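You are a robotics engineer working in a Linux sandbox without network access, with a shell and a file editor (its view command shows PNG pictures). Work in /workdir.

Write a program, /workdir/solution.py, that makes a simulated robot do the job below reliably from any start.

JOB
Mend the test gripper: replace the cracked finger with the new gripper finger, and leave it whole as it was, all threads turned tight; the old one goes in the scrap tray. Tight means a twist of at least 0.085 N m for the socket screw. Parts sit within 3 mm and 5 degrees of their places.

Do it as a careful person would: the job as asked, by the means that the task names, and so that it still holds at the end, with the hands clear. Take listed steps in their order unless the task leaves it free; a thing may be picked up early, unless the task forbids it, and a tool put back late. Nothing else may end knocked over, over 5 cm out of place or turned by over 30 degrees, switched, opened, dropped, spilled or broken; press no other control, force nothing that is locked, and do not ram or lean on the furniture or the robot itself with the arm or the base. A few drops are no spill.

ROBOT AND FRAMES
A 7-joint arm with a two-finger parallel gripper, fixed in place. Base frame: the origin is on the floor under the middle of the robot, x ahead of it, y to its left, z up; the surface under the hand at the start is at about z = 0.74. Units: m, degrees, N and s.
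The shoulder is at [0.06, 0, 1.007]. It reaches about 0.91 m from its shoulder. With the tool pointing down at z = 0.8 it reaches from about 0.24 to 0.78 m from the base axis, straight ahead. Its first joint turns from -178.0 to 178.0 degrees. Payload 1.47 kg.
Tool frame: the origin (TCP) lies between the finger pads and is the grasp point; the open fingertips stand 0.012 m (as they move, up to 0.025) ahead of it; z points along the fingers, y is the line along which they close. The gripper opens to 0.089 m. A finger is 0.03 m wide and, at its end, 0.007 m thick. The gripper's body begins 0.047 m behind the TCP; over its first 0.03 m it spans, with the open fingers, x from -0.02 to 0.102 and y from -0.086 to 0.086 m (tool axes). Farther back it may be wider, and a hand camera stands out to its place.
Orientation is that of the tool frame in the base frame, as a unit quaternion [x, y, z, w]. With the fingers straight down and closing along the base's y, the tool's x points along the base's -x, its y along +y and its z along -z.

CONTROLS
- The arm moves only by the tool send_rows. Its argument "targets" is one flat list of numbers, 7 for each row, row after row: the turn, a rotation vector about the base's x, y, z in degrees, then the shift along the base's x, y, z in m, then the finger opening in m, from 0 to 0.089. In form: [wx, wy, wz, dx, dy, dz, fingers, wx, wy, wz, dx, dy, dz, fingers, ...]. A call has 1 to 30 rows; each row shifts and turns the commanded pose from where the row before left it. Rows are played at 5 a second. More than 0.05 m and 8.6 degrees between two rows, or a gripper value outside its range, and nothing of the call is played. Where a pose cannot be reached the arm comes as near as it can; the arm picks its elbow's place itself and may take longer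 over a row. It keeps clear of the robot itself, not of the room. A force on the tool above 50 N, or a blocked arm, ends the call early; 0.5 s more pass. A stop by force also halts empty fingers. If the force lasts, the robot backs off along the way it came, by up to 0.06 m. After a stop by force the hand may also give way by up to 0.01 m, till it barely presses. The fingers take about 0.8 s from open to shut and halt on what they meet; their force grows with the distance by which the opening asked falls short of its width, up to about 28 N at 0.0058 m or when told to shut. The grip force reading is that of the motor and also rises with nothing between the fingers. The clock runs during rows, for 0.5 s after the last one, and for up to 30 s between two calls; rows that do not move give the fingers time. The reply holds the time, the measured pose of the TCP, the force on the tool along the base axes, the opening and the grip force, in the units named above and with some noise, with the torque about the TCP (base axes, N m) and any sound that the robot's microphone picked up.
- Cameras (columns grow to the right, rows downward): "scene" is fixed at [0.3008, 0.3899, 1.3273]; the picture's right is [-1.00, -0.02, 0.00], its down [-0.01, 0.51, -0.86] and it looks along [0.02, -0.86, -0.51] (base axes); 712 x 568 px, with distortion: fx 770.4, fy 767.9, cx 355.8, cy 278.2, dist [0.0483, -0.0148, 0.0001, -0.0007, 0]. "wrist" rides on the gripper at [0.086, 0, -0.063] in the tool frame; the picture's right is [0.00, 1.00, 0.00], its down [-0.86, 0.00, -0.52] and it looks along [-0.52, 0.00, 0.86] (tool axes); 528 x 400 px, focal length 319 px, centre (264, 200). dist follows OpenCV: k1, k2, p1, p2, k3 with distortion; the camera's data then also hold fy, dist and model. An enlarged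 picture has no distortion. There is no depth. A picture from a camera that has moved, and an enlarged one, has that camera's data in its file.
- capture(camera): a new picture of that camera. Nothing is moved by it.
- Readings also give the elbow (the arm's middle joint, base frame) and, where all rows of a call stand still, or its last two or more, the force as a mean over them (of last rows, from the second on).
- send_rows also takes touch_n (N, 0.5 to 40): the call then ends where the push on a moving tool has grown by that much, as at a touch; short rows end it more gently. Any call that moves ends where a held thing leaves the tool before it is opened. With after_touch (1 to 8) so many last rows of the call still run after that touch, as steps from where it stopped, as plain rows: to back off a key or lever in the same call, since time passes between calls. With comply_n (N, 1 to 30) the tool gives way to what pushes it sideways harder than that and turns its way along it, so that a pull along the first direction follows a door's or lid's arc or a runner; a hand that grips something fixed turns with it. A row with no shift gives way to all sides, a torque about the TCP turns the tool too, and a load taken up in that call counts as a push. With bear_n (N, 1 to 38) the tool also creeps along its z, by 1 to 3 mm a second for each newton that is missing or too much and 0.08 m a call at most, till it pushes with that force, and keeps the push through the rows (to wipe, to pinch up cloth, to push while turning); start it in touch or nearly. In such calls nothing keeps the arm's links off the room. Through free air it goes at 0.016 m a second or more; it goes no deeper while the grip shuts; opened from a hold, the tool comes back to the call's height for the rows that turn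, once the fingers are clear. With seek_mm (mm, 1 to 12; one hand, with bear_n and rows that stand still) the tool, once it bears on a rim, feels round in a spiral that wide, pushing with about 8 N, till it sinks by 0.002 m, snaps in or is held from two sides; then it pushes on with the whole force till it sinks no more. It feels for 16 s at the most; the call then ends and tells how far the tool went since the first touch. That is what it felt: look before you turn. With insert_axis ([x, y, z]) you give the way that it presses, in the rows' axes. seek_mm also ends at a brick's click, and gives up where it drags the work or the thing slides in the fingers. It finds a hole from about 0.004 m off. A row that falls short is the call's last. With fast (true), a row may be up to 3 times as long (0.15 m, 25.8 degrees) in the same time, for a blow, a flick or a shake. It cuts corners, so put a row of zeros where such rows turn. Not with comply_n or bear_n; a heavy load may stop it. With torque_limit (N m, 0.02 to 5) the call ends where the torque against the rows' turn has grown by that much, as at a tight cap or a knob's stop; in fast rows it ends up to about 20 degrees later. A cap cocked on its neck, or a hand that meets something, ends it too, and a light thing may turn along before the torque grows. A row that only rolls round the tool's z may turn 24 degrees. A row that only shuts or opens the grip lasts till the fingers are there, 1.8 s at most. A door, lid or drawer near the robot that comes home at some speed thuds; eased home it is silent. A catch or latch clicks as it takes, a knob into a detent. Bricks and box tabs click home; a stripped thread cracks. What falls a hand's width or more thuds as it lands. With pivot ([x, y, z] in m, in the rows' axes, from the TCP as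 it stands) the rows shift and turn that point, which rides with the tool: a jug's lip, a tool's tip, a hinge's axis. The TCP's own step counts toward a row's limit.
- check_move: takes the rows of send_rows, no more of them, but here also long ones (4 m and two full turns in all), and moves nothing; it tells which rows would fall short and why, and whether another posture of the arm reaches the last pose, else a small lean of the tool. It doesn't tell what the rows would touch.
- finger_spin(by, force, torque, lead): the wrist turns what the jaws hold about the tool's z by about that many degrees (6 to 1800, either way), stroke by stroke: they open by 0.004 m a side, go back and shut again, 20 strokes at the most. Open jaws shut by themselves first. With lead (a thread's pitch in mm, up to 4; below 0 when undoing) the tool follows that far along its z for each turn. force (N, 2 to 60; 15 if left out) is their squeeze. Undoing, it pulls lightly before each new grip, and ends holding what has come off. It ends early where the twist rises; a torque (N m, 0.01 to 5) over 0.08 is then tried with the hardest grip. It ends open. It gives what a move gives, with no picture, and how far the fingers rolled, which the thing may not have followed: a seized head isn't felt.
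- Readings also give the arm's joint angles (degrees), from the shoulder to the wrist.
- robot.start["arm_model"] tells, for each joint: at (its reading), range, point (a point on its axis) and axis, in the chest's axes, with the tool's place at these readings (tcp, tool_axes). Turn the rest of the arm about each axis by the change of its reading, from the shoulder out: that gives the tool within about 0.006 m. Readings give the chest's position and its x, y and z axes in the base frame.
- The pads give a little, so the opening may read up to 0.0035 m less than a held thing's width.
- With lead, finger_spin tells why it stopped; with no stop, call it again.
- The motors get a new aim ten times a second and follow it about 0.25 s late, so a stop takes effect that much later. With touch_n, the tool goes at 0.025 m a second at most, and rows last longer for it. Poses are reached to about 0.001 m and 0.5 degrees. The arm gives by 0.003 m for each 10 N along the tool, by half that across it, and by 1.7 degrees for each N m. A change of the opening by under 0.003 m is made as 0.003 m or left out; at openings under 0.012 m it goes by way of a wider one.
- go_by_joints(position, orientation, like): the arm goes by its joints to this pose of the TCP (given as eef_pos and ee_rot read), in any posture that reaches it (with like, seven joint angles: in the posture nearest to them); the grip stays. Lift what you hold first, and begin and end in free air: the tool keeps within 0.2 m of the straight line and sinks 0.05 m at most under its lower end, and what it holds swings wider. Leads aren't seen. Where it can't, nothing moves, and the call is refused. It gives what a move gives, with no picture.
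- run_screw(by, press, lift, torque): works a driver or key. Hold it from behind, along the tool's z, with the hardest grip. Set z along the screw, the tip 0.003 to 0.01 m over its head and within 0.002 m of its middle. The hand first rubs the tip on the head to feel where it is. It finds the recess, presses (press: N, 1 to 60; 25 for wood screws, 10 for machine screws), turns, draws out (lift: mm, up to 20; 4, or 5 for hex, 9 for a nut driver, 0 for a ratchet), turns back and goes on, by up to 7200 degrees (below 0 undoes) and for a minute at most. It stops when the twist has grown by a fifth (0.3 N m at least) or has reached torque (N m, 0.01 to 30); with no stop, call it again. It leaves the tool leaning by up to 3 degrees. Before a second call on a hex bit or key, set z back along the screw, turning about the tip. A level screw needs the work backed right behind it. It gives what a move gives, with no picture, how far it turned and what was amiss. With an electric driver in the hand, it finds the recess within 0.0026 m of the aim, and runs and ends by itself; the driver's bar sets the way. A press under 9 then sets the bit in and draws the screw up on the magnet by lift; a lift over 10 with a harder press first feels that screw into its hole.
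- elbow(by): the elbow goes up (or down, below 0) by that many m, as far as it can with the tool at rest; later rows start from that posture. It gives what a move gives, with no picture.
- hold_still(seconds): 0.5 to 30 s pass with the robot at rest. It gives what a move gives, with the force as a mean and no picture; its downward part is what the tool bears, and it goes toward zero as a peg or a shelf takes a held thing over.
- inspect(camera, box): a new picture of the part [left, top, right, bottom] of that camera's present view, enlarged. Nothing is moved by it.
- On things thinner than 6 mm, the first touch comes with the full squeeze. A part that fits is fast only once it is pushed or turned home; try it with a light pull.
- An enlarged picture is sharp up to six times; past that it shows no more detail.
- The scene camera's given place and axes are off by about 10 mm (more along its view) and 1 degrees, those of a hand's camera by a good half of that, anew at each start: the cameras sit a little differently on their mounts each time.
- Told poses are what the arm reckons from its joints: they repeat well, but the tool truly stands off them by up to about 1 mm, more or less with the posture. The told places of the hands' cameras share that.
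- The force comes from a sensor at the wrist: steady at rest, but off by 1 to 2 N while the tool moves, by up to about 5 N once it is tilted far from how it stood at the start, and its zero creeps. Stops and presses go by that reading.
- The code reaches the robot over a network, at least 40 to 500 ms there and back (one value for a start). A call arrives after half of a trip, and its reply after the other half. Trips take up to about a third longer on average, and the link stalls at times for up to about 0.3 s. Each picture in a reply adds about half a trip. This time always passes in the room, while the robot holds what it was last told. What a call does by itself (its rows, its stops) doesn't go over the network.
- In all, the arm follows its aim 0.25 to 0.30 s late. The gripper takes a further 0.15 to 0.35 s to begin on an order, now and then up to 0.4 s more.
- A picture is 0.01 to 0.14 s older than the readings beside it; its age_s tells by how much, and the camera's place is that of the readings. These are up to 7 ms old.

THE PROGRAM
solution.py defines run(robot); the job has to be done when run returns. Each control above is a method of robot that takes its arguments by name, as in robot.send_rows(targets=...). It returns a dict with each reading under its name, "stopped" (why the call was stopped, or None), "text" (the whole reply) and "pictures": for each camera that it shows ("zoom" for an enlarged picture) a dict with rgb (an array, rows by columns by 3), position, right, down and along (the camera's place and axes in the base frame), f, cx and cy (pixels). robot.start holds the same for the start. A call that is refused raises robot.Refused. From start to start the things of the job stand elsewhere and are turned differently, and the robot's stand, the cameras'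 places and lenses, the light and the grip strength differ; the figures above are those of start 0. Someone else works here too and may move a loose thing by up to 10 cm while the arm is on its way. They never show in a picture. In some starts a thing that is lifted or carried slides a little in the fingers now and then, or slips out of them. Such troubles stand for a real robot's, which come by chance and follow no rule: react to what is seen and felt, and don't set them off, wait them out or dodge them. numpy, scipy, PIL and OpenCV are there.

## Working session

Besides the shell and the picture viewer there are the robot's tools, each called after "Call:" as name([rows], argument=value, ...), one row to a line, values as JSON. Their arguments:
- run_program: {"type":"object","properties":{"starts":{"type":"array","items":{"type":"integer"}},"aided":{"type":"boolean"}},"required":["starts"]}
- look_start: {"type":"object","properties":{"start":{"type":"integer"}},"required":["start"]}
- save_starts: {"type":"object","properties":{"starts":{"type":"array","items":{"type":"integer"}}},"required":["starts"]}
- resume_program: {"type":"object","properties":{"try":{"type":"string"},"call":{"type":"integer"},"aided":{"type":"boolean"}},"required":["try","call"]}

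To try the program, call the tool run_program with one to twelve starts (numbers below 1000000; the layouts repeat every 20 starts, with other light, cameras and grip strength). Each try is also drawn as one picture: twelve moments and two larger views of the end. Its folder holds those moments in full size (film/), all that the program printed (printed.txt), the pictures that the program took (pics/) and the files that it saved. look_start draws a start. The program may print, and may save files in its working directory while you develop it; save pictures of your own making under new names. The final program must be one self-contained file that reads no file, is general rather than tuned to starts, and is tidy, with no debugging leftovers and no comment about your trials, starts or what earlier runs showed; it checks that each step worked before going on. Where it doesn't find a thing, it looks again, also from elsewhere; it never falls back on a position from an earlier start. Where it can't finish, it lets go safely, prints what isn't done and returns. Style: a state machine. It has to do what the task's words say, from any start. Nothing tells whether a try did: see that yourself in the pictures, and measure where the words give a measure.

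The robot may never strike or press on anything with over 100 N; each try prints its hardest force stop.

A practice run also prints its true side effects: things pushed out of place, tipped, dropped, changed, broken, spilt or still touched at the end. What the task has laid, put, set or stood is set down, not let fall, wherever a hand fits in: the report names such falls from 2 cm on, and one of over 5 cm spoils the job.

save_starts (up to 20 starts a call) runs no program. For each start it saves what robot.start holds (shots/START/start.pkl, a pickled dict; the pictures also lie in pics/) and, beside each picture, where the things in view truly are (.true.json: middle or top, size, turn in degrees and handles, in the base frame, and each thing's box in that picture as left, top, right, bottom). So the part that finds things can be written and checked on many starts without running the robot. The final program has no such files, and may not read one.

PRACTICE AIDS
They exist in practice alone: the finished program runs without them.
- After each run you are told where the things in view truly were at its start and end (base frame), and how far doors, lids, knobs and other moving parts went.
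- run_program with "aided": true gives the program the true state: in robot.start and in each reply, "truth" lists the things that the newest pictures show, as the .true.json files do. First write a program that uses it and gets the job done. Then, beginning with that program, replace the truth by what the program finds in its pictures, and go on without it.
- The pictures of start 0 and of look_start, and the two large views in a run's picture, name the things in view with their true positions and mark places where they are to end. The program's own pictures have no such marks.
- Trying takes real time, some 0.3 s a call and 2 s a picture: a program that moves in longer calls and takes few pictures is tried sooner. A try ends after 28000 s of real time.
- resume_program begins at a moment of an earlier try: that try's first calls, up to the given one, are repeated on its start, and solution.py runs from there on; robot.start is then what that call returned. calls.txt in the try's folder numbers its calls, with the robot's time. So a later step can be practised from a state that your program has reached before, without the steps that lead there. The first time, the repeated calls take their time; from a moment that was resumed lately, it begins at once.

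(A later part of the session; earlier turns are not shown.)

```bash
cd /workdir; ls; ls dev; ls tries 2>/dev/null | tail; wc -l src/*.py
```

```text
__pycache__
dev
pics
runs
shots
solution.py
src
start0
base.py
build.sh
bx.sh
cals.pkl
drops.py
dry.py
ed.py
ex1.py
ex10.py
ex2.py
ex3.py
ex4.py
ex5.py
ex6.py
ex7.py
ex8.py
ex9.py
ex_fit.py
exl.py
exlib.py
exs.py
fin.py
fitlog.py
fl.py
fv.py
head.py
heads.py
heldkey.py
lay.py
lean.py
lg.py
m.png
m1.png
mkex.py
mont.py
off.py
old
pk.py
plate.py
qs.py
rec.py
rec_key.txt
sc0.png
sc1.png
sc2.png
sc3.png
seatfit.py
slides.py
sol_017.py
sol_018.py
sol_019.py
sol_020.py
sol_021.py
sol_022.py
sol_023.py
sp.py
sp2.py
spot.py
src_015
src_016b
src_018
t1.py
t10.py
t11.py
t12.py
t13.py
t14.py
t15.py
t16.py
t17.py
t2.py
t20.py
t21.py
t22.py
t3.py
t4.py
t5.py
t6.py
t7.py
t8.py
t9.py
tail.py
tip.py
tr.py
turns.py
vis.py
wr.png
    65 src/a_head.py
   128 src/b_base.py
    52 src/c_cal.py
   168 src/d_fit.py
   122 src/e_shapes.py
    70 src/f_find.py
   199 src/g_arm.py
   471 src/h_place.py
    87 src/h_zgrips.py
   164 src/i_key.py
   521 src/j_job.py
  2047 total
```

```bash
cd /workdir; cat src/j_job.py
```

```text
# ---------------------------------------------------------------- the job

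# Where the lettering is in the tool frame, and the tool's heading (from straight out) and pitch.
CALIBRATION_VIEWS = (((0.04, 0, 0.12), 0, 10), ((0.04, 0.06, 0.12), 0, 10), ((0.04, -0.06, 0.12), 0, 10),
                     ((0, 0, 0.11), 85, 25), ((0, 0, 0.10), 85, 0), ((0, 0, 0.05), 0, 0),
                     ((0, 0, 0.09), -85, 0), ((0.04, 0.02, 0.11), -85, 25))
FINGER_SLIDES = list(product((-0.003, 0, 0.003), (0, 0.004, 0.008), (0, -6, 6)))
SHORT = 0.0025      # the new finger is set down this far from the channel's end stop


class Job(Workplace):
    """The state machine. Each state is a method that returns the next one; plan picks it from how things stand."""

    def run(self):
        state, troubles = self.find_gripper, Counter()
        for _ in range(400):
            name = state.__name__
            try:
                state = state()
                if name != "plan":
                    troubles[name] = self.misses = 0
            except (Trouble, self.robot.Refused) as trouble:
                print(f"{name}: {trouble}")
                if isinstance(trouble, Dropped):
                    self.note_drop()
                troubles[name] += 4 if isinstance(trouble, Bumped) else 1
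                self.misses += 1
                state = None if troubles[name] > 9 else self.plan if self.old.pose else state
            if state is None:
                break
        self.clear_hand()
        print("\n".join(f"not done: {what}" for what in self.left_to_do()) or "done")

    def note_drop(self):
        thing = self.held
        thing.lose(self.held_pose().p)
        if thing.fall is SCREW_FALL:
            thing.place = "slipped"
        self.held = self.arm.held_width = None

    def plan(self):
        if self.held and self.misses % 5 == 4:
            return self.put_down
        if self.held is self.key:
            if self.arm.held_width == HANDLE_WIDTH and self.misses < 2 and self.screws_that_are("seated", "started"):
                return self.undo if self.screws_that_are("seated") else self.tighten
            return self.stow_key
        if self.held:
            return {self.old: self.scrap_old, self.new: self.fit_new}.get(self.held, self.insert_screw)
        if self.first_that_is("slipped"):
            return self.empty_hand
        if abs(self.arm.upper_arm) > 70:
            return self.unwind
        if self.first_that_is("unknown"):
            return self.check_thing
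        if self.first_that_is("astray"):
            return self.fetch_new if self.first_that_is("astray") is self.new else self.fetch_stray
        if self.new.place == "bench" and not self.handy(self.fitting(FINGER_WIDTH + PLAY, self.new), self.new.pose):
            return self.turn_new
        if self.screws_that_are("seated", "started"):
            return self.take_key
        if self.screws_that_are("free"):
            return self.take_screw
        if self.old.place == "channel":
            return self.take_old
        return self.take_new if self.new.place == "bench" else self.finish

    def first_that_is(self, place):
        return first(self.things, lambda thing: thing.place == place)

    def left_to_do(self):
        goals = [(self.old, "tray", "is not in the scrap tray"), (self.new, "channel", "is not fitted"),
                 *((screw, "tight", "is not tight in the new finger") for screw in self.screws.values()),
                 (self.key, "block", "is not back in its block")]
        return [f"{thing.name} {words}" for thing, place, words in goals if thing.place != place]

    def unwind(self):
        high = Pose(self.frame(-0.03, -0.03, 0.25), tool_down(self.frame.yaw))
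        self.spread(OPEN)
        self.arm.shift(max(0.0, high.p[2] - self.arm.pose.p[2]) * UP + (high.p - self.arm.pose.p) * [0.4, 0.4, 0])
        self.arm.unwind(high)
        return self.plan

    # ---- getting to know the bench

    def find_gripper(self):
        scene = View(self.robot.capture(camera="scene")["pictures"]["scene"])
        rough, score = search([scene], GRIPPER_MARKS, [0.3, 0], 0.8, 0.012)
        if score < 0.35:
            self.arm.unwind(Pose(turn(UP, 25) @ self.arm.pose.p, tool_down(self.arm.bearing(self.arm.pose.p) + 25)))
            raise Trouble("the test gripper is not to be seen")
        self.arm.unwind(Pose(rough(-0.05, 0, 0.34), tool_down(rough.yaw)))
        self.arm.move(Pose(rough(-0.05, 0, 0.31), tool_down(rough.yaw, 28)))
        self.gripper.pose, score = search([self.look()], GRIPPER_MARKS, rough.p, 0.15, 0.006)
        if score < 0.45:
            raise Trouble("the test gripper is not where it seemed")
        self.leaflet.pose = self.frame
        return self.calibrate

    def calibrate(self):
        """Works out how the hand's camera sits, from views of the lettering on the test gripper."""
        lettering, views = Pose(self.frame(0.052, 0.034, 0.052), self.frame.R), []
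        for ahead, yaw, pitch in CALIBRATION_VIEWS:
            self.travel(holding(lettering.p, ahead, self.arm.bearing(lettering.p) + yaw, pitch))
            views.append(self.look())
        self.eye.error, lettering, misfit = fit_mount(views, lettering)
        self.gripper.pose = Pose.flat(lettering(-0.052, -0.034, 0) * [1, 1, 0] + BENCH * UP, self.frame.yaw)
        if misfit > 0.0008:
            raise Trouble("the views of the lettering do not agree")
        return self.survey

    def survey(self):
        self.earlier = views = self.overview()
        plate, share = self.fit_flat(views, self.gripper.shape, self.frame, 0.005)
        if share < 0.4:
            raise Trouble("the test gripper's plate cannot be made out")
        self.gripper.pose = Pose(self.frame.p, plate.R)
        for thing in (self.tray, self.block, self.new):
            self.find(thing, views)
        self.see_leaflet(views)
        hops = box((-0.003, 0, 0.003), (-0.003, 0, 0.003), [0])
        from_each_side = np.mean([[self.fit_screw(x, [view], hops, 2, 0.002).p for x in HOLES]
                                  for view in self.screw_views()], axis=1)
        middle = from_each_side.mean(0)
        self.eye.error[3:] += (middle - from_each_side[-1]) @ self.eye.pose.R
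        self.gripper.pose = Pose([*middle[:2], BENCH], self.frame.R)
        self.old.pose = self.seat
        for x, screw in self.screws.items():
            screw.pose = self.screw_seat(x)
        return self.plan

    def screw_seat(self, x):
        return Pose(self.frame(x, 0, SEAT - SCREW_LENGTH - BENCH), self.frame.R)

    def screw_views(self):
        """Close views of the screws in the test gripper, from either side."""
        middle, views = self.frame(0, 0, SEAT - BENCH), []
        for side in self.arm.sides():
            self.travel(holding(middle, (0, 0, 0.13), self.frame.yaw + 90 * side))
            views.append(self.look(middle, 0.06))
        return views

    def fit_screw(self, x, views, hops, axes, reach):
        """Fits a screw's head along the first two or all three axes, starting from some places near its seat."""
        places = [lambda d, hop=hop: self.screw_seat(x).shifted(hop + d @ np.eye(axes, 3)) for hop in hops]
        pose, share = fit_best(views, screw_shape()[:1], places, axes, reach)
        if share < 0.5:
            if self.old.pose:
                self.screws[x].lose()
            raise Trouble(f"{self.screws[x].name} cannot be made out")
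        return pose

    def measure_screws(self):
        """Finds where the screws in the test gripper are; gives how far each stands above its seat."""
        views, present = self.screw_views(), self.screws_that_are("seated", "free", "started", "tight")
        for x in present:
            self.screws[x].pose = self.fit_screw(x, views, box([0], [0], np.linspace(0, FREE, 5)), 3, 0.0012)
        return {x: self.screws[x].pose.p[2] - self.screw_seat(x).p[2] for x in present}

    # ---- the key

    def tipped(self, pose, hold, fits):
        """An upright pose of the key, tipped towards the robot by as little as lets a hold reach it, or None."""
        axis = turn(UP, self.arm.bearing(pose.p) - 90)[:, 0]
        poses = (Pose(pose.p, turn(axis, tilt) @ pose.R) for tilt in range(0, 13, 2))
        return first(poses, lambda pose: fits(pose * hold.inverse()))

    def stow_pose(self, hold):
        """An upright pose of the key in its block that a hold reaches, or None.

        Held by the handle, the key goes in as it stood; held by the shaft, as nearly so as the arm allows.
        """
        def swing(pose):
            return abs(wrap((pose * hold.inverse()).yaw - self.arm.bearing(rest.p)) + self.arm.wrist)

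        def possible(pose):
            return (all(self.tipped(pose.shifted(z * UP), hold, fits) for z in (0.002, 0.016, 0.037, 0.045))
                    and first(handle_grips(pose, 0), lambda grip: fits(grip, grip.shifted(0.04 * UP))))

        fits, rest = self.fitting(HANDLE_WIDTH + PLAY, self.key), self.key_at_rest()
        skews = [0] if abs(hold.R[1, 1]) > 0.7 else sorted(range(90, -91, -15), key=abs)
        poses = [pose for skew in skews
                 for pose in sorted((Pose.flat(rest.p, rest.yaw + skew + flip) for flip in (0, 180)), key=swing)]
        return first(poses, possible)

    def take_key(self):
        def grip():
            fits, grips = self.fitting(HANDLE_WIDTH + PLAY, self.key), handle_grips(self.key.pose, self.frame.yaw)
            return sure(first(grips, lambda pose: fits(pose, pose.shifted(0.05 * UP))))

        if self.screws_that_are("started") or any(screw.fumbles for screw in self.screws.values()):
            self.measure_screws()
        self.spread(OPEN)
        self.travel(grip().shifted(0.05 * UP))
        self.confirm(self.block, (0, 0, BLOCK_TOP), 0.15)
        self.see_standing_key(self.key_at_rest().p, BLOCK_TOP - KEY_REST)
        self.take(self.key, grip(), HANDLE_WIDTH)
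        self.arm.shift(self.key.pose.R[:, 2] * 0.036, step=0.01)
        return self.plan

    def undo(self):
        return self.drive(UNDO, Driver.undo, "seated", "free")

    def tighten(self):
        return self.drive(DO_UP, Driver.do_up, "started", "tight")

    def drive(self, sense, run_through, before, after):
        driver = Driver(self, self.screws[self.screws_that_are(before)[0]], sense)
        driver.enter()
        if run_through(driver):
            driver.screw.place = after
        self.see_key_lean()
        self.arm.shift(0.015 * UP, step=0.005)
        return self.plan

    def stow_key(self):
        def over(height):
            return sure(self.tipped(rest.shifted(height * UP), self.hold, fits))

        depth, by_handle = BLOCK_TOP - KEY_REST, self.arm.held_width == HANDLE_WIDTH
        rest, fits = sure(self.stow_pose(self.hold)), self.fitting(HANDLE_WIDTH + PLAY, self.key)
        if by_handle:
            self.travel(self.tool_for(over(0.045).shifted(-0.016 * self.block.pose.R[:, 0])))
            self.confirm(self.block, (0, 0, BLOCK_TOP), 0.15)
            self.see_held_key()
            rest = Pose(self.key_at_rest().p, rest.R)
        mouth = over(depth + HOVER).shifted(-HOVER * UP)
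        self.travel(self.tool_for(mouth.shifted(HOVER * UP)))
        if not self.sink(mouth, 0.007, 7 if by_handle else 19):
            self.arm.shift(0.012 * UP)
            if not by_handle:
                self.put_down()
            raise Trouble("the key did not go into its block")
        aside = (self.held_pose().p - mouth.p) * [1, 1, 0]
        self.arm.move(*(self.tool_for(over(z).shifted(aside)) for z in (0.016, 0.002)), step=0.003, touch=5)
        self.release(rest)
        return self.plan

    # ---- the screws

    def take_screw(self):
        self.glance()
        for x, rise in self.measure_screws().items():
            if rise < FREE * 0.3:
                self.screws[x].place = "seated"
                raise Trouble(f"{self.screws[x].name} is still in its thread")
        x = self.screws_that_are("free")[0]
        screw = self.screws[x]
        self.take(screw, screw_grip(self.seat, x).shifted((screw.pose.p - self.seat(x, 0, 0)) * [1, 1, 0]), HEAD_WIDTH)
        self.lift(0.016, "seated")
        return self.plan

    def hole_of(self, screw):
        return first(self.screws, lambda x: self.screws[x] is screw)

    def mouth_for(self, screw, hold):
        """The pose in which a screw enters its hole in the new finger from a hold, or None."""
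        upright = hold.R[2, 2] < -0.999
        fits = self.fitting(HEAD_WIDTH, screw, *[self.new] * int(upright), room=ROOM / 2)
        ahead = self.new.pose.yaw - hold.inverse().yaw
        poses = [Pose.flat(self.new.pose(self.hole_of(screw), 0, TANG), ahead + skew)
                 for skew in ((0, 180) if upright else sorted(range(-180, 180, 15), key=abs))]
        return first(poses, lambda pose: fits(*(pose.shifted(z * UP) * hold.inverse() for z in (-0.007, 0.03))))

    def insert_screw(self):
        screw, upright = self.held, self.hold.R[2, 2] < -0.999
        mouth = sure(self.mouth_for(screw, self.hold))
        aside = [self.tool_for(mouth.shifted(self.new.pose.R @ [-0.005, y, z]))
                 for z, y in product((0.024, 0.04), (-0.025, 0.025))]
        self.travel(first(aside, self.fitting(HEAD_WIDTH)) or aside[-1])
        self.confirm(self.new, (-0.02, 0, TANG), 0.13)
        self.see_held_screw(0.001 if upright and not self.misses else 0.008)
        mouth = sure(self.mouth_for(screw, self.hold))
        self.travel(self.tool_for(mouth.shifted((HOVER + 0.011) * UP)))
        if not self.sink(mouth, TANG, 7 if upright else 13):
            self.arm.shift(0.012 * UP)
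            raise Trouble(f"{screw.name} did not go into the new finger")
        self.confirm(self.new, (-0.02, 0, TANG), 0.13, measure=False)
        self.release(mouth.shifted(-TANG * UP))
        return self.plan

    def see_held_screw(self, play):
        """Measures the held screw. One camera cannot tell an offset from a slide; beyond `play` it is a slide."""
        view = self.eye.look(self.held_pose().p, 0.04)
        offsets = [(x, 0, 0) for x in (0, -0.003, 0.003, -0.006, 0.006) if abs(x) < play + 0.003]
        seen = self.fit_held([view], self.slid(offsets), (0.05, 20), 0.003)
        eye = self.arm.pose.local(view.pose.p)
        share = (np.clip(seen.p[0], self.hold.p[0] - play, self.hold.p[0] + play) - eye[0]) / (seen.p - eye)[0]
        self.hold = Pose((eye + share * (seen.p - eye)) * [1, 0, 1], self.hold.R)

    # ---- the fingers

    def take_old(self):
        self.glance()
        self.take(self.old, finger_grip(self.seat), FINGER_WIDTH)
        self.lift(0.015)
        return self.plan

    def tray_pose(self, hold):
        """A pose of the cracked finger in the tray that a hold reaches, or None."""
        fits = self.fitting(FINGER_WIDTH + PLAY, self.tray)
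        yaw = self.frame.yaw + wrap(self.tray.pose.yaw - self.frame.yaw, 180)
        poses = [self.old.lying(self.tray.pose(0, 0, 0.003), yaw + flip, roll)
                 for roll, flip in product((0, 90, 180, 270), (0, 180))]
        poses.sort(key=lambda pose: abs(wrap((pose * hold.inverse()).yaw - self.frame.yaw)))
        return first(poses, lambda pose: abs((pose * hold.inverse()).R[2, 1]) < 0.3
                     and fits(*(pose.shifted(z * UP) * hold.inverse() for z in (0, 0.05))))

    def scrap_old(self):
        self.travel(self.tool_for(sure(self.tray_pose(self.hold)).shifted(0.045 * UP)))
        self.confirm(self.tray, (0, 0, 0.02), 0.25)
        self.lay(sure(self.tray_pose(self.hold)))
        return self.plan

    @staticmethod
    def handy(fits, finger):
        """Whether the new finger, lying so, can be given its screws and be picked up for fitting."""
        grips = [finger_grip(finger), finger_grip(finger).shifted(0.06 * UP), *(screw_grip(finger, x) for x in HOLES)]
        return standing(finger, 5) and fits(*grips)

    def turn_new(self):
        """Lays the new finger where it is handy."""
        grip, _, _ = sure(next(self.access(self.new)(finger_grips(self.new.pose)), None))
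        self.travel(grip.shifted(0.05 * UP))
        self.confirm(self.new, (-0.03, 0, TANG), 0.17)
        fits = self.fitting(FINGER_WIDTH + PLAY, self.new)
        self.lay_anew(self.new, finger_grips(self.new.pose), partial(self.handy, fits))
        return self.plan

    def take_new(self):
        self.glance()
        self.travel(finger_grip(self.new.pose).shifted(0.06 * UP))
        self.confirm(self.new, (-0.03, 0, TANG), 0.17)
        self.take(self.new, finger_grip(self.new.pose), FINGER_WIDTH)
        self.lift(0.015)
        return self.plan

    def fit_new(self):
        self.new.shape = finger_shape("blue", HOLES, hang=FREE)
        self.travel(self.tool_for(Pose(self.seat(-0.01, -0.05, 0.02), self.seat.R)))
        views = [self.eye.look(), self.eye.look(self.held_pose().p, 0.09)]
        hold = self.fit_held(views, self.slid(FINGER_SLIDES), (0.05, 0.05), 0.003)
        if np.abs(hold(self.new.corners) - self.hold(self.new.corners)).max() > 0.0025:
            self.hold = Pose(hold.p * [1, 0, 1], hold.R)
        above = Pose(self.seat(-SHORT, 0, FREE + HOVER), self.seat.R)
        self.travel(self.tool_for(above))
        self.settle(above)
        self.press_home()
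        return self.plan

    def press_home(self):
        """Lowers the held new finger short of the end stop, works it into its channel, slides it home and lets go."""
        def press(force, sways):
            rows = [(np.zeros(3), self.seat.R[:, 1] * 0.0006 * sway) for sway in sways]
            self.arm.play(rows, bear_n=force, insert_axis=[0, 0, -1])

        self.arm.shift(-(FREE + HOVER + 0.006) * UP, step=0.003, touch=3)
        press(5, np.repeat([1, -1, -1, 1, 1, -1], 3))
        press(10, [0] * 6)
        press(1, [0] * 8)
        if self.held_pose().p[2] > self.seat.p[2] + 0.012:
            self.arm.shift(0.01 * UP)
            raise Trouble("the new finger did not go into its channel")
        self.arm.shift(0.008 * self.seat.R[:, 0], step=0.001, touch=4)
        self.new.shape = finger_shape("blue", self.screws_that_are("new finger"))
        self.release(self.seat)

    # ---- checking what has been set down, and fetching what has fallen

    def check_thing(self):
        """Finds a thing that has left the hand, and names its place."""
        thing = self.first_that_is("unknown")
        self.locate(thing)
        name_place = {self.key: self.key_place, self.old: self.old_place, self.new: self.new_place}
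        thing.place = name_place.get(thing, self.screw_place)(thing)
        return self.plan

    def key_place(self, key):
        rest = self.key_at_rest()
        skew = wrap(key.pose.yaw - rest.yaw, 180)
        if standing(key.pose, 15) and np.linalg.norm(key.pose.p - rest.p) < 0.015 and abs(skew) < 20:
            key.pose = Pose.flat(rest.p, rest.yaw + skew)
            return "block"
        return "astray"

    def old_place(self, old):
        corners = self.tray.pose.local(old.pose(old.corners))
        return "tray" if np.all(np.abs(corners[:, :2]) < (0.078, 0.053)) and corners[:, 2].mean() < 0.025 else "astray"

    def new_place(self, new):
        """A finger that has been handled may have lost its screws, so those are checked next."""
        new.shape = finger_shape("blue")
        for x in self.screws_that_are("new finger"):
            self.screws[x].pose = new.pose * Pose.flat([x, 0, 0], 0)
            self.screws[x].lose()
        off_seat = new.pose(new.corners) - self.seat(new.corners)
        if np.abs(off_seat).max() < 0.0025 and off_seat[:, 2].max() < 0.0015:
            new.pose = self.seat
            return "channel"
        if standing(new.pose, 4) and new.pose.p[2] < BENCH + 0.0025:
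            new.pose = Pose.flat([*new.pose.p[:2], BENCH], new.pose.yaw)
            return "bench"
        return "astray"

    def screw_place(self, screw):
        def inside(finger):
            head = finger.pose.local(screw.pose(0, 0, SCREW_LENGTH - HEAD / 2))
            upright = finger.pose.R[:, 2] @ screw.pose.R[:, 2] > 0.9
            return upright and np.hypot(head[0] - x, head[1]) < 0.006 and head[2] < TANG + SCREW_LENGTH - HEAD - 0.001

        x = self.hole_of(screw)
        if self.old.place == "channel" and inside(self.old):
            return "free"
        if not inside(self.new):
            return "astray"
        if self.new.place == "channel":
            return "started"
        screw.pose, self.new.shape = None, finger_shape("blue", self.screws_that_are("new finger") + [x])
        return "new finger"

    def empty_hand(self):
        """A screw that has slipped may still lie on top of the shut pads, so they open close over a free spot."""
        screw = self.first_that_is("slipped")
        way_up, fits = self.way_up(screw), self.fitting(HEAD_WIDTH + SNUG, screw)
        spots = self.free_spots(screw, way_up)
        spots.sort(key=lambda spot: not way_up(screw.lying(*spot[:2], -spot[2])))
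        tools = (holding(point, (0, 0, FINGERTIP), yaw + side) for point, yaw, _ in spots for side in (90, -90))
        tool = sure(first(tools, fits))
        self.travel(tool.shifted(0.015 * UP))
        self.arm.shift(-0.02 * UP, step=0.003, touch=3)
        self.arm.shift(0.002 * UP)
        self.arm.open(HEAD_WIDTH + 0.003)
        self.robot.hold_still(seconds=1.0)
        self.arm.open(HEAD_WIDTH + SNUG)
        self.arm.shift(0.03 * UP)
        screw.lose(tool.p)
        return self.plan

    def way_up(self, thing):
        """Gives a function that finds for a stray thing's pose a grip from which it can go on to its place, or None."""
        grips, goal = {self.old: (finger_grips, self.tray_pose), self.key: (raising_key_grips, self.stow_pose)}.get(
            thing, (raising_screw_grips, partial(self.mouth_for, thing)))
        access = self.access(thing)
        return lambda pose: first(access(grips(pose)), lambda grip: goal(grip[0].inverse() * pose))

    def fetch_new(self):
        """Presses the new finger home if it is nearly in its channel, else lays it on the bench the right way up."""
        new, fits = self.new, self.fitting(FINGER_WIDTH + PLAY, self.new)
        askew = np.linalg.norm(turn_between(new.pose.R, self.seat.R))
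        if np.linalg.norm(new.pose.p - self.seat.p) < 0.007 and askew < 15:
            self.take(new, finger_grip(self.seat).shifted(0.003 * UP), FINGER_WIDTH)
            lifted = self.arm.aim.shifted(0.004 * UP)
            self.arm.move(lifted, lifted.shifted(-(SHORT + 0.001) * self.seat.R[:, 0]))
            self.press_home()
        elif standing(new.pose, 135):
            self.lay_anew(new, finger_grips(new.pose), partial(self.handy, fits))
        else:
            self.lay_anew(new, finger_grips(new.pose), lambda rest: standing(rest, 135) and fits(finger_grip(rest)))
        return self.plan

    def fetch_stray(self):
        """Picks up a thing that lies astray. If no grip on it is of use, it is first laid so that there is one."""
        thing = self.first_that_is("astray")
        if thing is not self.old and not standing(thing.pose, 45):
            thing.pose = levelled(thing.pose)
        way_up = self.way_up(thing)
        grip = way_up(thing.pose) if thing.fumbles < 2 else None
        if grip:
            self.take(thing, *grip)
            self.lift(0.015)
        else:
            thing.pose = thing.pose if thing is self.old else levelled(thing.pose)
            grips = {self.old: finger_grips, self.key: moving_key_grips}.get(thing, moving_screw_grips)
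            self.lay_anew(thing, grips(thing.pose), way_up)
        return self.plan

    def lay_anew(self, thing, grips, good):
        """Moves a thing to a free spot where it lies `good`. Each fumble passes over some of the grips."""
        grips, spots = list(self.access(thing)(grips)), self.free_spots(thing, good)
        skip = 3 * thing.fumbles % max(1, len(grips))
        for grip in grips[skip:] + grips[:skip]:
            poses = self.laying(thing, grip[0].inverse() * thing.pose, grip[1], spots)
            if poses:
                self.take(thing, *grip)
                self.lift(0.015)
                return self.lay(*poses)
        raise Trouble(f"the hand cannot get at {thing.name}")

    def put_down(self):
        """Lays the held thing on a free spot, from where it can be taken in a new hold."""
        if self.held.fall is SCREW_FALL:
            self.hold = levelled(self.hold, up=[1, 0, 0])
        self.lay(*sure(self.laying(self.held, self.hold, self.arm.held_width, self.free_spots(self.held))))
        return self.plan

    # ---- the end

    def finish(self):
        for x, rise in self.measure_screws().items():
            if rise > 0.0012:
                self.screws[x].place = "started"
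                raise Trouble(f"{self.screws[x].name} is not down on its seat")

    def clear_hand(self):
        """Sets down whatever the hand still holds, and raises it."""
        try:
            if self.held:
                self.put_down()
            self.arm.shift(0.03 * UP)
            if self.frame:
                self.travel(Pose(self.frame(-0.08, 0, 0.28), tool_down(self.frame.yaw)))
        except (Trouble, self.robot.Refused) as trouble:
            print(f"clear_hand: {trouble}")
            if self.held and not isinstance(trouble, Dropped):
                self.arm.shift(-0.2 * UP, step=0.005, touch=3)
                self.release(self.held_pose())


def run(robot):
    Job(robot).run()
```

```bash
cd /workdir; export OMP_NUM_THREADS=1; sed -i 's/self.arm.shift(0.008 \* self.seat.R\[:, 0\], step=0.001, touch=4)/self.arm.shift(0.008 * self.seat.R[:, 0], step=0.001, touch=7)/' src/j_job.py; grep -n "touch=7" src/j_job.py; dev/build.sh; cat dev/build.sh; time python3 dev/dry.py 2>&1 | tail -25
```

```text
365:        self.arm.shift(0.008 * self.seat.R[:, 0], step=0.001, touch=7)
2165 lines
#!/bin/bash
# build.sh [final]
cd /workdir
python3 - "$1" <<'P'
import glob,sys
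s='\n\n'.join(open(f).read().strip('\n')+'\n' for f in sorted(glob.glob('src/*.py')))
if sys.argv[1]!='final': s+=open('dev/tail.py').read()
open('solution.py','w').write(s); compile(s,'solution.py','exec'); print(len(s.split('\n')),'lines')
P
0 t800 <0,12> <-0,12> finish [] 0 []
1 t784 <10,-7> <10,-7> finish [] 0 []
2 t826 turn_new <[-0.14 -0.15],-90> <0,31> <-0,31> finish [] 0 []
3 t790 <0,11> <0,11> finish [] 0 []
4 t788 <15,0> <15,0> finish [] 0 []
5 t815 turn_new <[-0.07 -0.2 ],0> <0,4> <0,4> finish [] 0 []
6 t848 turn_new <[-0.12 -0.17],-180> <-0,10> <-0,10> finish [] 0 []
7 t780 <0,18> <-0,18> finish [] 0 []
8 t785 <0,-10> <0,-10> finish [] 0 []
9 t793 <10,0> <10,0> finish [] 0 []
10 t793 <0,0> <0,-0> finish [] 0 []
11 t791 <0,10> <-0,10> finish [] 0 []
12 t829 turn_new <[-0.14  0.  ],-90> <-0,0> <0,0> finish [] 0 []
13 t782 <0,5> <-0,5> finish [] 0 []
14 t780 <0,22> <0,22> finish [] 0 []
15 t832 turn_new <[-0.16 -0.2 ],-120> <0,-3> <-0,-3> finish [] 0 []
16 t791 <0,-4> <0,-4> finish [] 0 []
17 t782 <-0,-1> <0,-1> finish [] 0 []
18 t827 turn_new <[-0.07 -0.2 ],-120> <-0,12> <-0,12> finish [] 0 []
19 t806 <10,0> <10,0> finish [] 0 []
real	1m31.242s
user	1m30.709s
sys	0m0.194s
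```

```bash
cd /workdir; cat src/a_head.py src/g_arm.py
```

```text
"""Mends the test gripper: its cracked finger is swapped for the new one.

Both screws are undone with the hex key and moved over into the new finger, the cracked finger goes into the scrap
tray, the new one is laid in its channel, and the screws are turned tight. Lengths are in m, angles in degrees.
"""
from collections import Counter, namedtuple
from functools import cache, partial
from itertools import cycle, islice, product

import cv2
import numpy as np
from scipy.optimize import least_squares
from scipy.spatial import ConvexHull
from scipy.spatial.transform import Rotation

BENCH = 0.74            # height of the bench top
BENCH_EDGE = -0.21      # how far the bench surely reaches in front of the test gripper's screws
WALL = -0.32            # how far it is surely free to their right, where a wall stands
LEAFLET_FRONT, LEAFLET_STRIPS = 0.16, 10    # how far it is free behind them; the leaflet's foot is sought in strips
CHANNEL = 0.028         # floor of the finger's channel, over the bench
TANG = 0.010            # thickness of a finger where the screws go through it
HOLES = (-0.013, 0.013)  # where they do, along the finger
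FINGER_WIDTH = 0.020
SCREW_LENGTH, HEAD, HEAD_WIDTH, SHANK_WIDTH = 0.021, 0.006, 0.010, 0.006
SOCKET = 0.0037         # how deep the key goes into a screw
PITCH = 0.001
THREAD = 1800           # a screw's turn from seated to free
KEY_LENGTH = 0.093      # from the tip to the middle of the handle
HANDLE_LENGTH, HANDLE_WIDTH, HANDLE_HEIGHT, SHAFT_WIDTH = 0.056, 0.016, 0.018, 0.005
KEY_REST = 0.006        # the tip's height when the key stands in its block
BLOCK_TOP, KEY_HOLE = 0.032, 0.026
TIGHT = 0.2             # N m, well above the twist that is asked for
OPEN, SHUT = 0.089, 0.0
FINGERTIP = 0.025       # ahead of the TCP, with the hand nearly shut
PAD = 0.015             # half the width of a pad
PLAY, SNUG = 0.015, 0.007   # how much wider than a thing the hand opens for it: as a rule, and at the least
ROOM = 0.004            # the hand keeps this far from the sides of things
HOVER = 0.011           # a held thing stays this far over things until it is lowered by feel
BACK_OFF = 0.003
WRIST_LIMIT, WRIST_RADIUS = 170, 0.06
WRIST_BACK, STRETCH = 0.269, 0.722   # the wrist lies this far behind the TCP, and this far from the shoulder at most
SEAT = BENCH + CHANNEL + TANG + HEAD    # top of a seated screw
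FREE = THREAD / 360 * PITCH             # how much higher a free one stands


class Trouble(Exception):
    """A step did not go as planned."""


class Dropped(Trouble):
    """The thing in the hand is gone."""


class Bumped(Trouble):
    """The arm has run into something."""


def first(candidates, test):
    return next((candidate for candidate in candidates if test(candidate)), None)


def sure(choice):
    if choice is None:
        raise Trouble("the hand cannot get there")
    return choice

# ---------------------------------------------------------------- the arm and its camera

class Arm:
    """Moves the tool. Raises when a move ends in a way that was not asked for."""

    def __init__(self, robot):
        self.robot, start, model = robot, robot.start, robot.start["arm_model"]
        chest = Pose(start["chest position"], np.transpose(start["chest axes"]))
        self.joints = list(zip(chest(np.array(model["point"])), np.array(model["axis"]) @ chest.R.T, model["at"]))
        self.limits = np.transpose(model["range"])
        self.shoulder = np.array([*self.joints[0][0][:2], self.joints[1][0][2]])
        self.home = chest * Pose(model["tcp"], Rotation.from_matrix(np.transpose(model["tool_axes"])).as_matrix())
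        self.opening = min(OPEN, start["finger_gap"])
        self.held_width = None
        self.gearing = 1.0      # the tool's turn for each degree of the wrist; the elbow makes up the rest
        self.note(start)

    def note(self, reply, aim=None):
        """Takes in a reply. Rows start from the commanded pose, so that is kept track of beside the measured one."""
        self.pose = Pose(reply["eef_pos"], Rotation.from_quat(reply["ee_rot"]).as_matrix())
        self.gap, self.torque, self.elbow = reply["finger_gap"], reply["wrist_torque"], np.array(reply["elbow"])
        self.upper_arm, self.wrist = reply["joint angles"][2], reply["joint angles"][6]
        if aim is None or np.linalg.norm(aim.p - self.pose.p) > 0.0015:
            self.aim = self.pose
        else:
            halfway = Rotation.from_rotvec(turn_between(aim.R, self.pose.R) / 2, degrees=True).as_matrix()
            self.aim = Pose((aim.p + self.pose.p) / 2, halfway @ aim.R)

    def play(self, steps, **options):
        """Plays steps of (turn, shift); tells whether a stop that was asked for ended them."""
        if len(steps) > 30:
            return self.play(steps[:30], **options) or self.play(steps[30:], **options)
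        targets = [float(value) for spin, shift in steps for value in (*spin, *shift, self.opening)]
        reply, aim = self.robot.send_rows(targets=targets, **options), self.aim
        for spin, shift in steps:
            aim = Pose(aim.p + shift, Rotation.from_rotvec(spin, degrees=True).as_matrix() @ aim.R)
        stop = reply["stopped"] or ""
        self.note(reply, None if stop or "bear_n" in options else aim)
        if self.held_width and ("left the tool" in stop or self.gap < self.held_width - 0.0035):
            raise Dropped("it slipped out of the fingers")
        if "out of reach" in reply["text"]:
            raise Trouble("a pose was out of reach")
        if stop and "asked" not in stop:
            raise Bumped(stop)
        return bool(stop)

    def bearing(self, point):
        return heading(np.asarray(point) - self.shoulder)

    def within_reach(self, pose):
        """A pose, drawn in towards the robot if the arm is too short for it."""
        wrist = pose(0, 0, -WRIST_BACK) - self.shoulder
        outward, beyond = unit(wrist * [1, 1, 0]), np.hypot(*wrist[:2]) - np.sqrt(STRETCH ** 2 - wrist[2] ** 2)
        if beyond < -0.04:
            return pose
        nearer = (pose.shifted(-by * outward) for by in max(0.0, beyond) + np.arange(0, 0.05, 0.004))
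        return first(nearer, lambda pose: self.posture(pose.shifted(0.002 * outward)) is not None) or pose

    def path(self, start, goal, step):
        """Poses along a straight line, one for each row; the wrist turns the way that keeps it in its range."""
        swing = wrap(goal.yaw - start.yaw)
        if abs(swing) > 8:
            before, after = self.bearing(start.p), self.bearing(goal.p)
            wound = self.wrist if start is self.aim else 0
            swing = wrap(after - before) - wrap(after - goal.yaw) + wound + wrap(before - start.yaw - wound)
        lean = turn(UP, -start.yaw) @ start.R
        tilt = turn_between(lean, turn(UP, -goal.yaw) @ goal.R)
        rows = max(np.linalg.norm(goal.p - start.p) / step, (abs(swing) + np.linalg.norm(tilt)) / 7.5, 1)
        poses = [Pose(start.p + share * (goal.p - start.p), turn(UP, start.yaw + share * swing)
                      @ Rotation.from_rotvec(share * tilt, degrees=True).as_matrix() @ lean)
                 for share in np.linspace(0, 1, int(np.ceil(rows)) + 1)]
        return [self.within_reach(pose) for pose in poses]

    def move(self, *goals, step=0.03, touch=None):
        """Goes straight from pose to pose; with touch (N), tells whether it met something on the way."""
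        poses = [self.aim]
        for goal in goals:
            poses += self.path(poses[-1], goal, step)[1:]
        steps = [(turn_between(a.R, b.R), b.p - a.p) for a, b in zip(poses, poses[1:])]
        return self.play(steps, **({"touch_n": touch} if touch else {}))

    def shift(self, by, step=0.02, touch=None):
        return self.move(self.aim.shifted(by), step=step, touch=touch)

    def probe(self, aside, down):
        """Steps aside, goes down to a touch, and backs off it."""
        rows, still = int(down / 0.003) + 1, np.zeros(3)
        steps = [(still, aside)] + [(still, -down / rows * UP)] * rows + [(still, BACK_OFF * UP)]
        return self.play(steps, touch_n=3, after_touch=1)

    def settle(self, goal, point=(0, 0, 0)):
        """Goes to a pose nearby, bringing a point of the tool frame as exactly as the joints' steps allow."""
        self.move(goal, step=0.02)
        for _ in range(4):
            miss = (goal(point) - self.pose(point)) * [1, 1, 0]
            if np.linalg.norm(miss) < 0.0005:
                break
            self.shift(0.7 * miss)

    def twist(self, degrees, per_row, **options):
        """Turns about the vertical, anticlockwise from above; rows over 8 degrees need an upright tool."""
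        rows, wrist = int(np.ceil(abs(degrees) / per_row)) or 1, self.wrist
        axis = UP if per_row <= 8 else -self.aim.R[:, 2]
        stopped = self.play([(axis * degrees / rows, np.zeros(3))] * rows, **options)
        if abs(self.wrist - wrist) > 140 and not stopped:
            self.gearing = float(np.clip(abs(degrees / (self.wrist - wrist)), 1, 1.08))
        return stopped

    def wrist_room(self, sense):
        """How far the tool can still turn, anticlockwise (+1) or clockwise (-1)."""
        return (WRIST_LIMIT + sense * self.wrist) * self.gearing

    def sides(self):
        """Left (+1) and right (-1), first the side to which the hand is turned."""
        return sorted((1, -1), key=lambda side: side * self.wrist)

    def grip(self, width):
        """Shuts the hand; tells whether it then holds something of that width."""
        self.opening = SHUT
        self.play([(np.zeros(3), np.zeros(3))])
        self.held_width = width if -0.003 < self.gap - width < 0.002 else None
        return self.held_width is not None

    def open(self, opening):
        self.opening, self.held_width = opening, None
        if abs(self.gap - opening) > 0.003:
            self.play([(np.zeros(3), np.zeros(3))])

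    def raise_elbow(self):
        """Brings the elbow back up if it has wandered to the side; the tool stays."""
        side = unit(np.cross(UP, self.pose(0, 0, -WRIST_BACK) - self.shoulder))
        if abs((self.elbow - self.shoulder) @ side) > 0.05:
            self.note(self.robot.elbow(by=0.3))

    def unwind(self, goal):
        """Goes to a pose high over the bench, ending with the elbow up and the forearm untwisted."""
        self.play([(np.zeros(3), (goal.p - self.aim.p) / 20)] * 20)
        bearing = self.bearing(goal.p)
        like = [bearing, 0.0, 0.0, 105.0, 0.0, 75.0, wrap(bearing - goal.yaw)]
        self.note(self.robot.go_by_joints(position=goal.p.tolist(), like=like,
                                          orientation=Rotation.from_matrix(goal.R).as_quat().tolist()))

    def posture(self, goal):
        """Joint angles that reach a pose with the elbow up, or None."""
        bearing = self.bearing(goal.p)
        angles = np.array([bearing, 10, 0, 115, 0, 55, wrap(bearing - goal.yaw)])
        ease = np.array([1, 1, 0.1, 1, 1, 1, 1])
        for _ in range(25):
            link, axes = Pose(np.zeros(3), np.eye(3)), []
            for (point, axis, zero), angle in zip(self.joints, angles):
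                axes.append((link(point), link.R @ axis))
                swing = turn(axis, angle - zero)
                link = link * Pose(point - swing @ point, swing)
            tool = link * self.home
            miss = np.r_[goal.p - tool.p, 0.3 * np.radians(turn_between(tool.R, goal.R))]
            if np.linalg.norm(miss) < 0.0005:
                return angles
            slopes = np.column_stack([np.r_[np.cross(axis, tool.p - point), 0.3 * axis] for point, axis in axes]) * ease
            change = np.degrees(slopes.T @ np.linalg.solve(slopes @ slopes.T + 1e-4 * np.eye(6), miss)) * ease
            angles = np.clip(angles + change * min(1, 25 / np.abs(change).max()), *self.limits)
        return None

    def reaches(self, *goals):
        """Whether the poses can be taken with some reach to spare and the wrist well away from lying straight."""
        for goal in goals:
            angles = self.posture(goal.shifted(turn(UP, self.bearing(goal.p)) @ [0.006, 0, 0]))
            if angles is None or angles[5] < 10 or abs(angles[4]) > 75 or abs(angles[6]) > WRIST_LIMIT - 1:
                return False
        return True


class Eye:
    """The hand's camera."""

    def __init__(self, robot, arm):
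        self.robot, self.arm = robot, arm
        self.whole = View(robot.start["pictures"]["wrist"])
        self.mount = arm.pose.inverse() * self.whole.told
        self.error = np.zeros(6)

    @property
    def pose(self):
        return (self.arm.pose * self.mount).nudged(self.error)

    def look(self, at=None, width=None):
        """A new view: the whole picture, or an enlarged one that spans `width` at a point."""
        if at is None:
            picture = self.robot.capture(camera="wrist")["pictures"]["wrist"]
        else:
            self.whole.pose = self.pose
            full = np.array(self.whole.rgb.shape[1::-1])
            size = full * np.clip(width / self.whole.pose.local(at)[2] * self.whole.f / full[0], 1 / 6, 0.95)
            corner = np.clip(self.whole.project(at) - size / 2, 0, full - size)
            frame = [int(value) for value in (*corner, *(corner + size))]
            picture = self.robot.inspect(camera="wrist", box=frame)["pictures"]["zoom"]
        view = View(picture, self.error)
        view.screens = [Part(None, self.arm.pose(corners)) for corners in hand_shape(self.arm.gap)[:6]]
        return view
```

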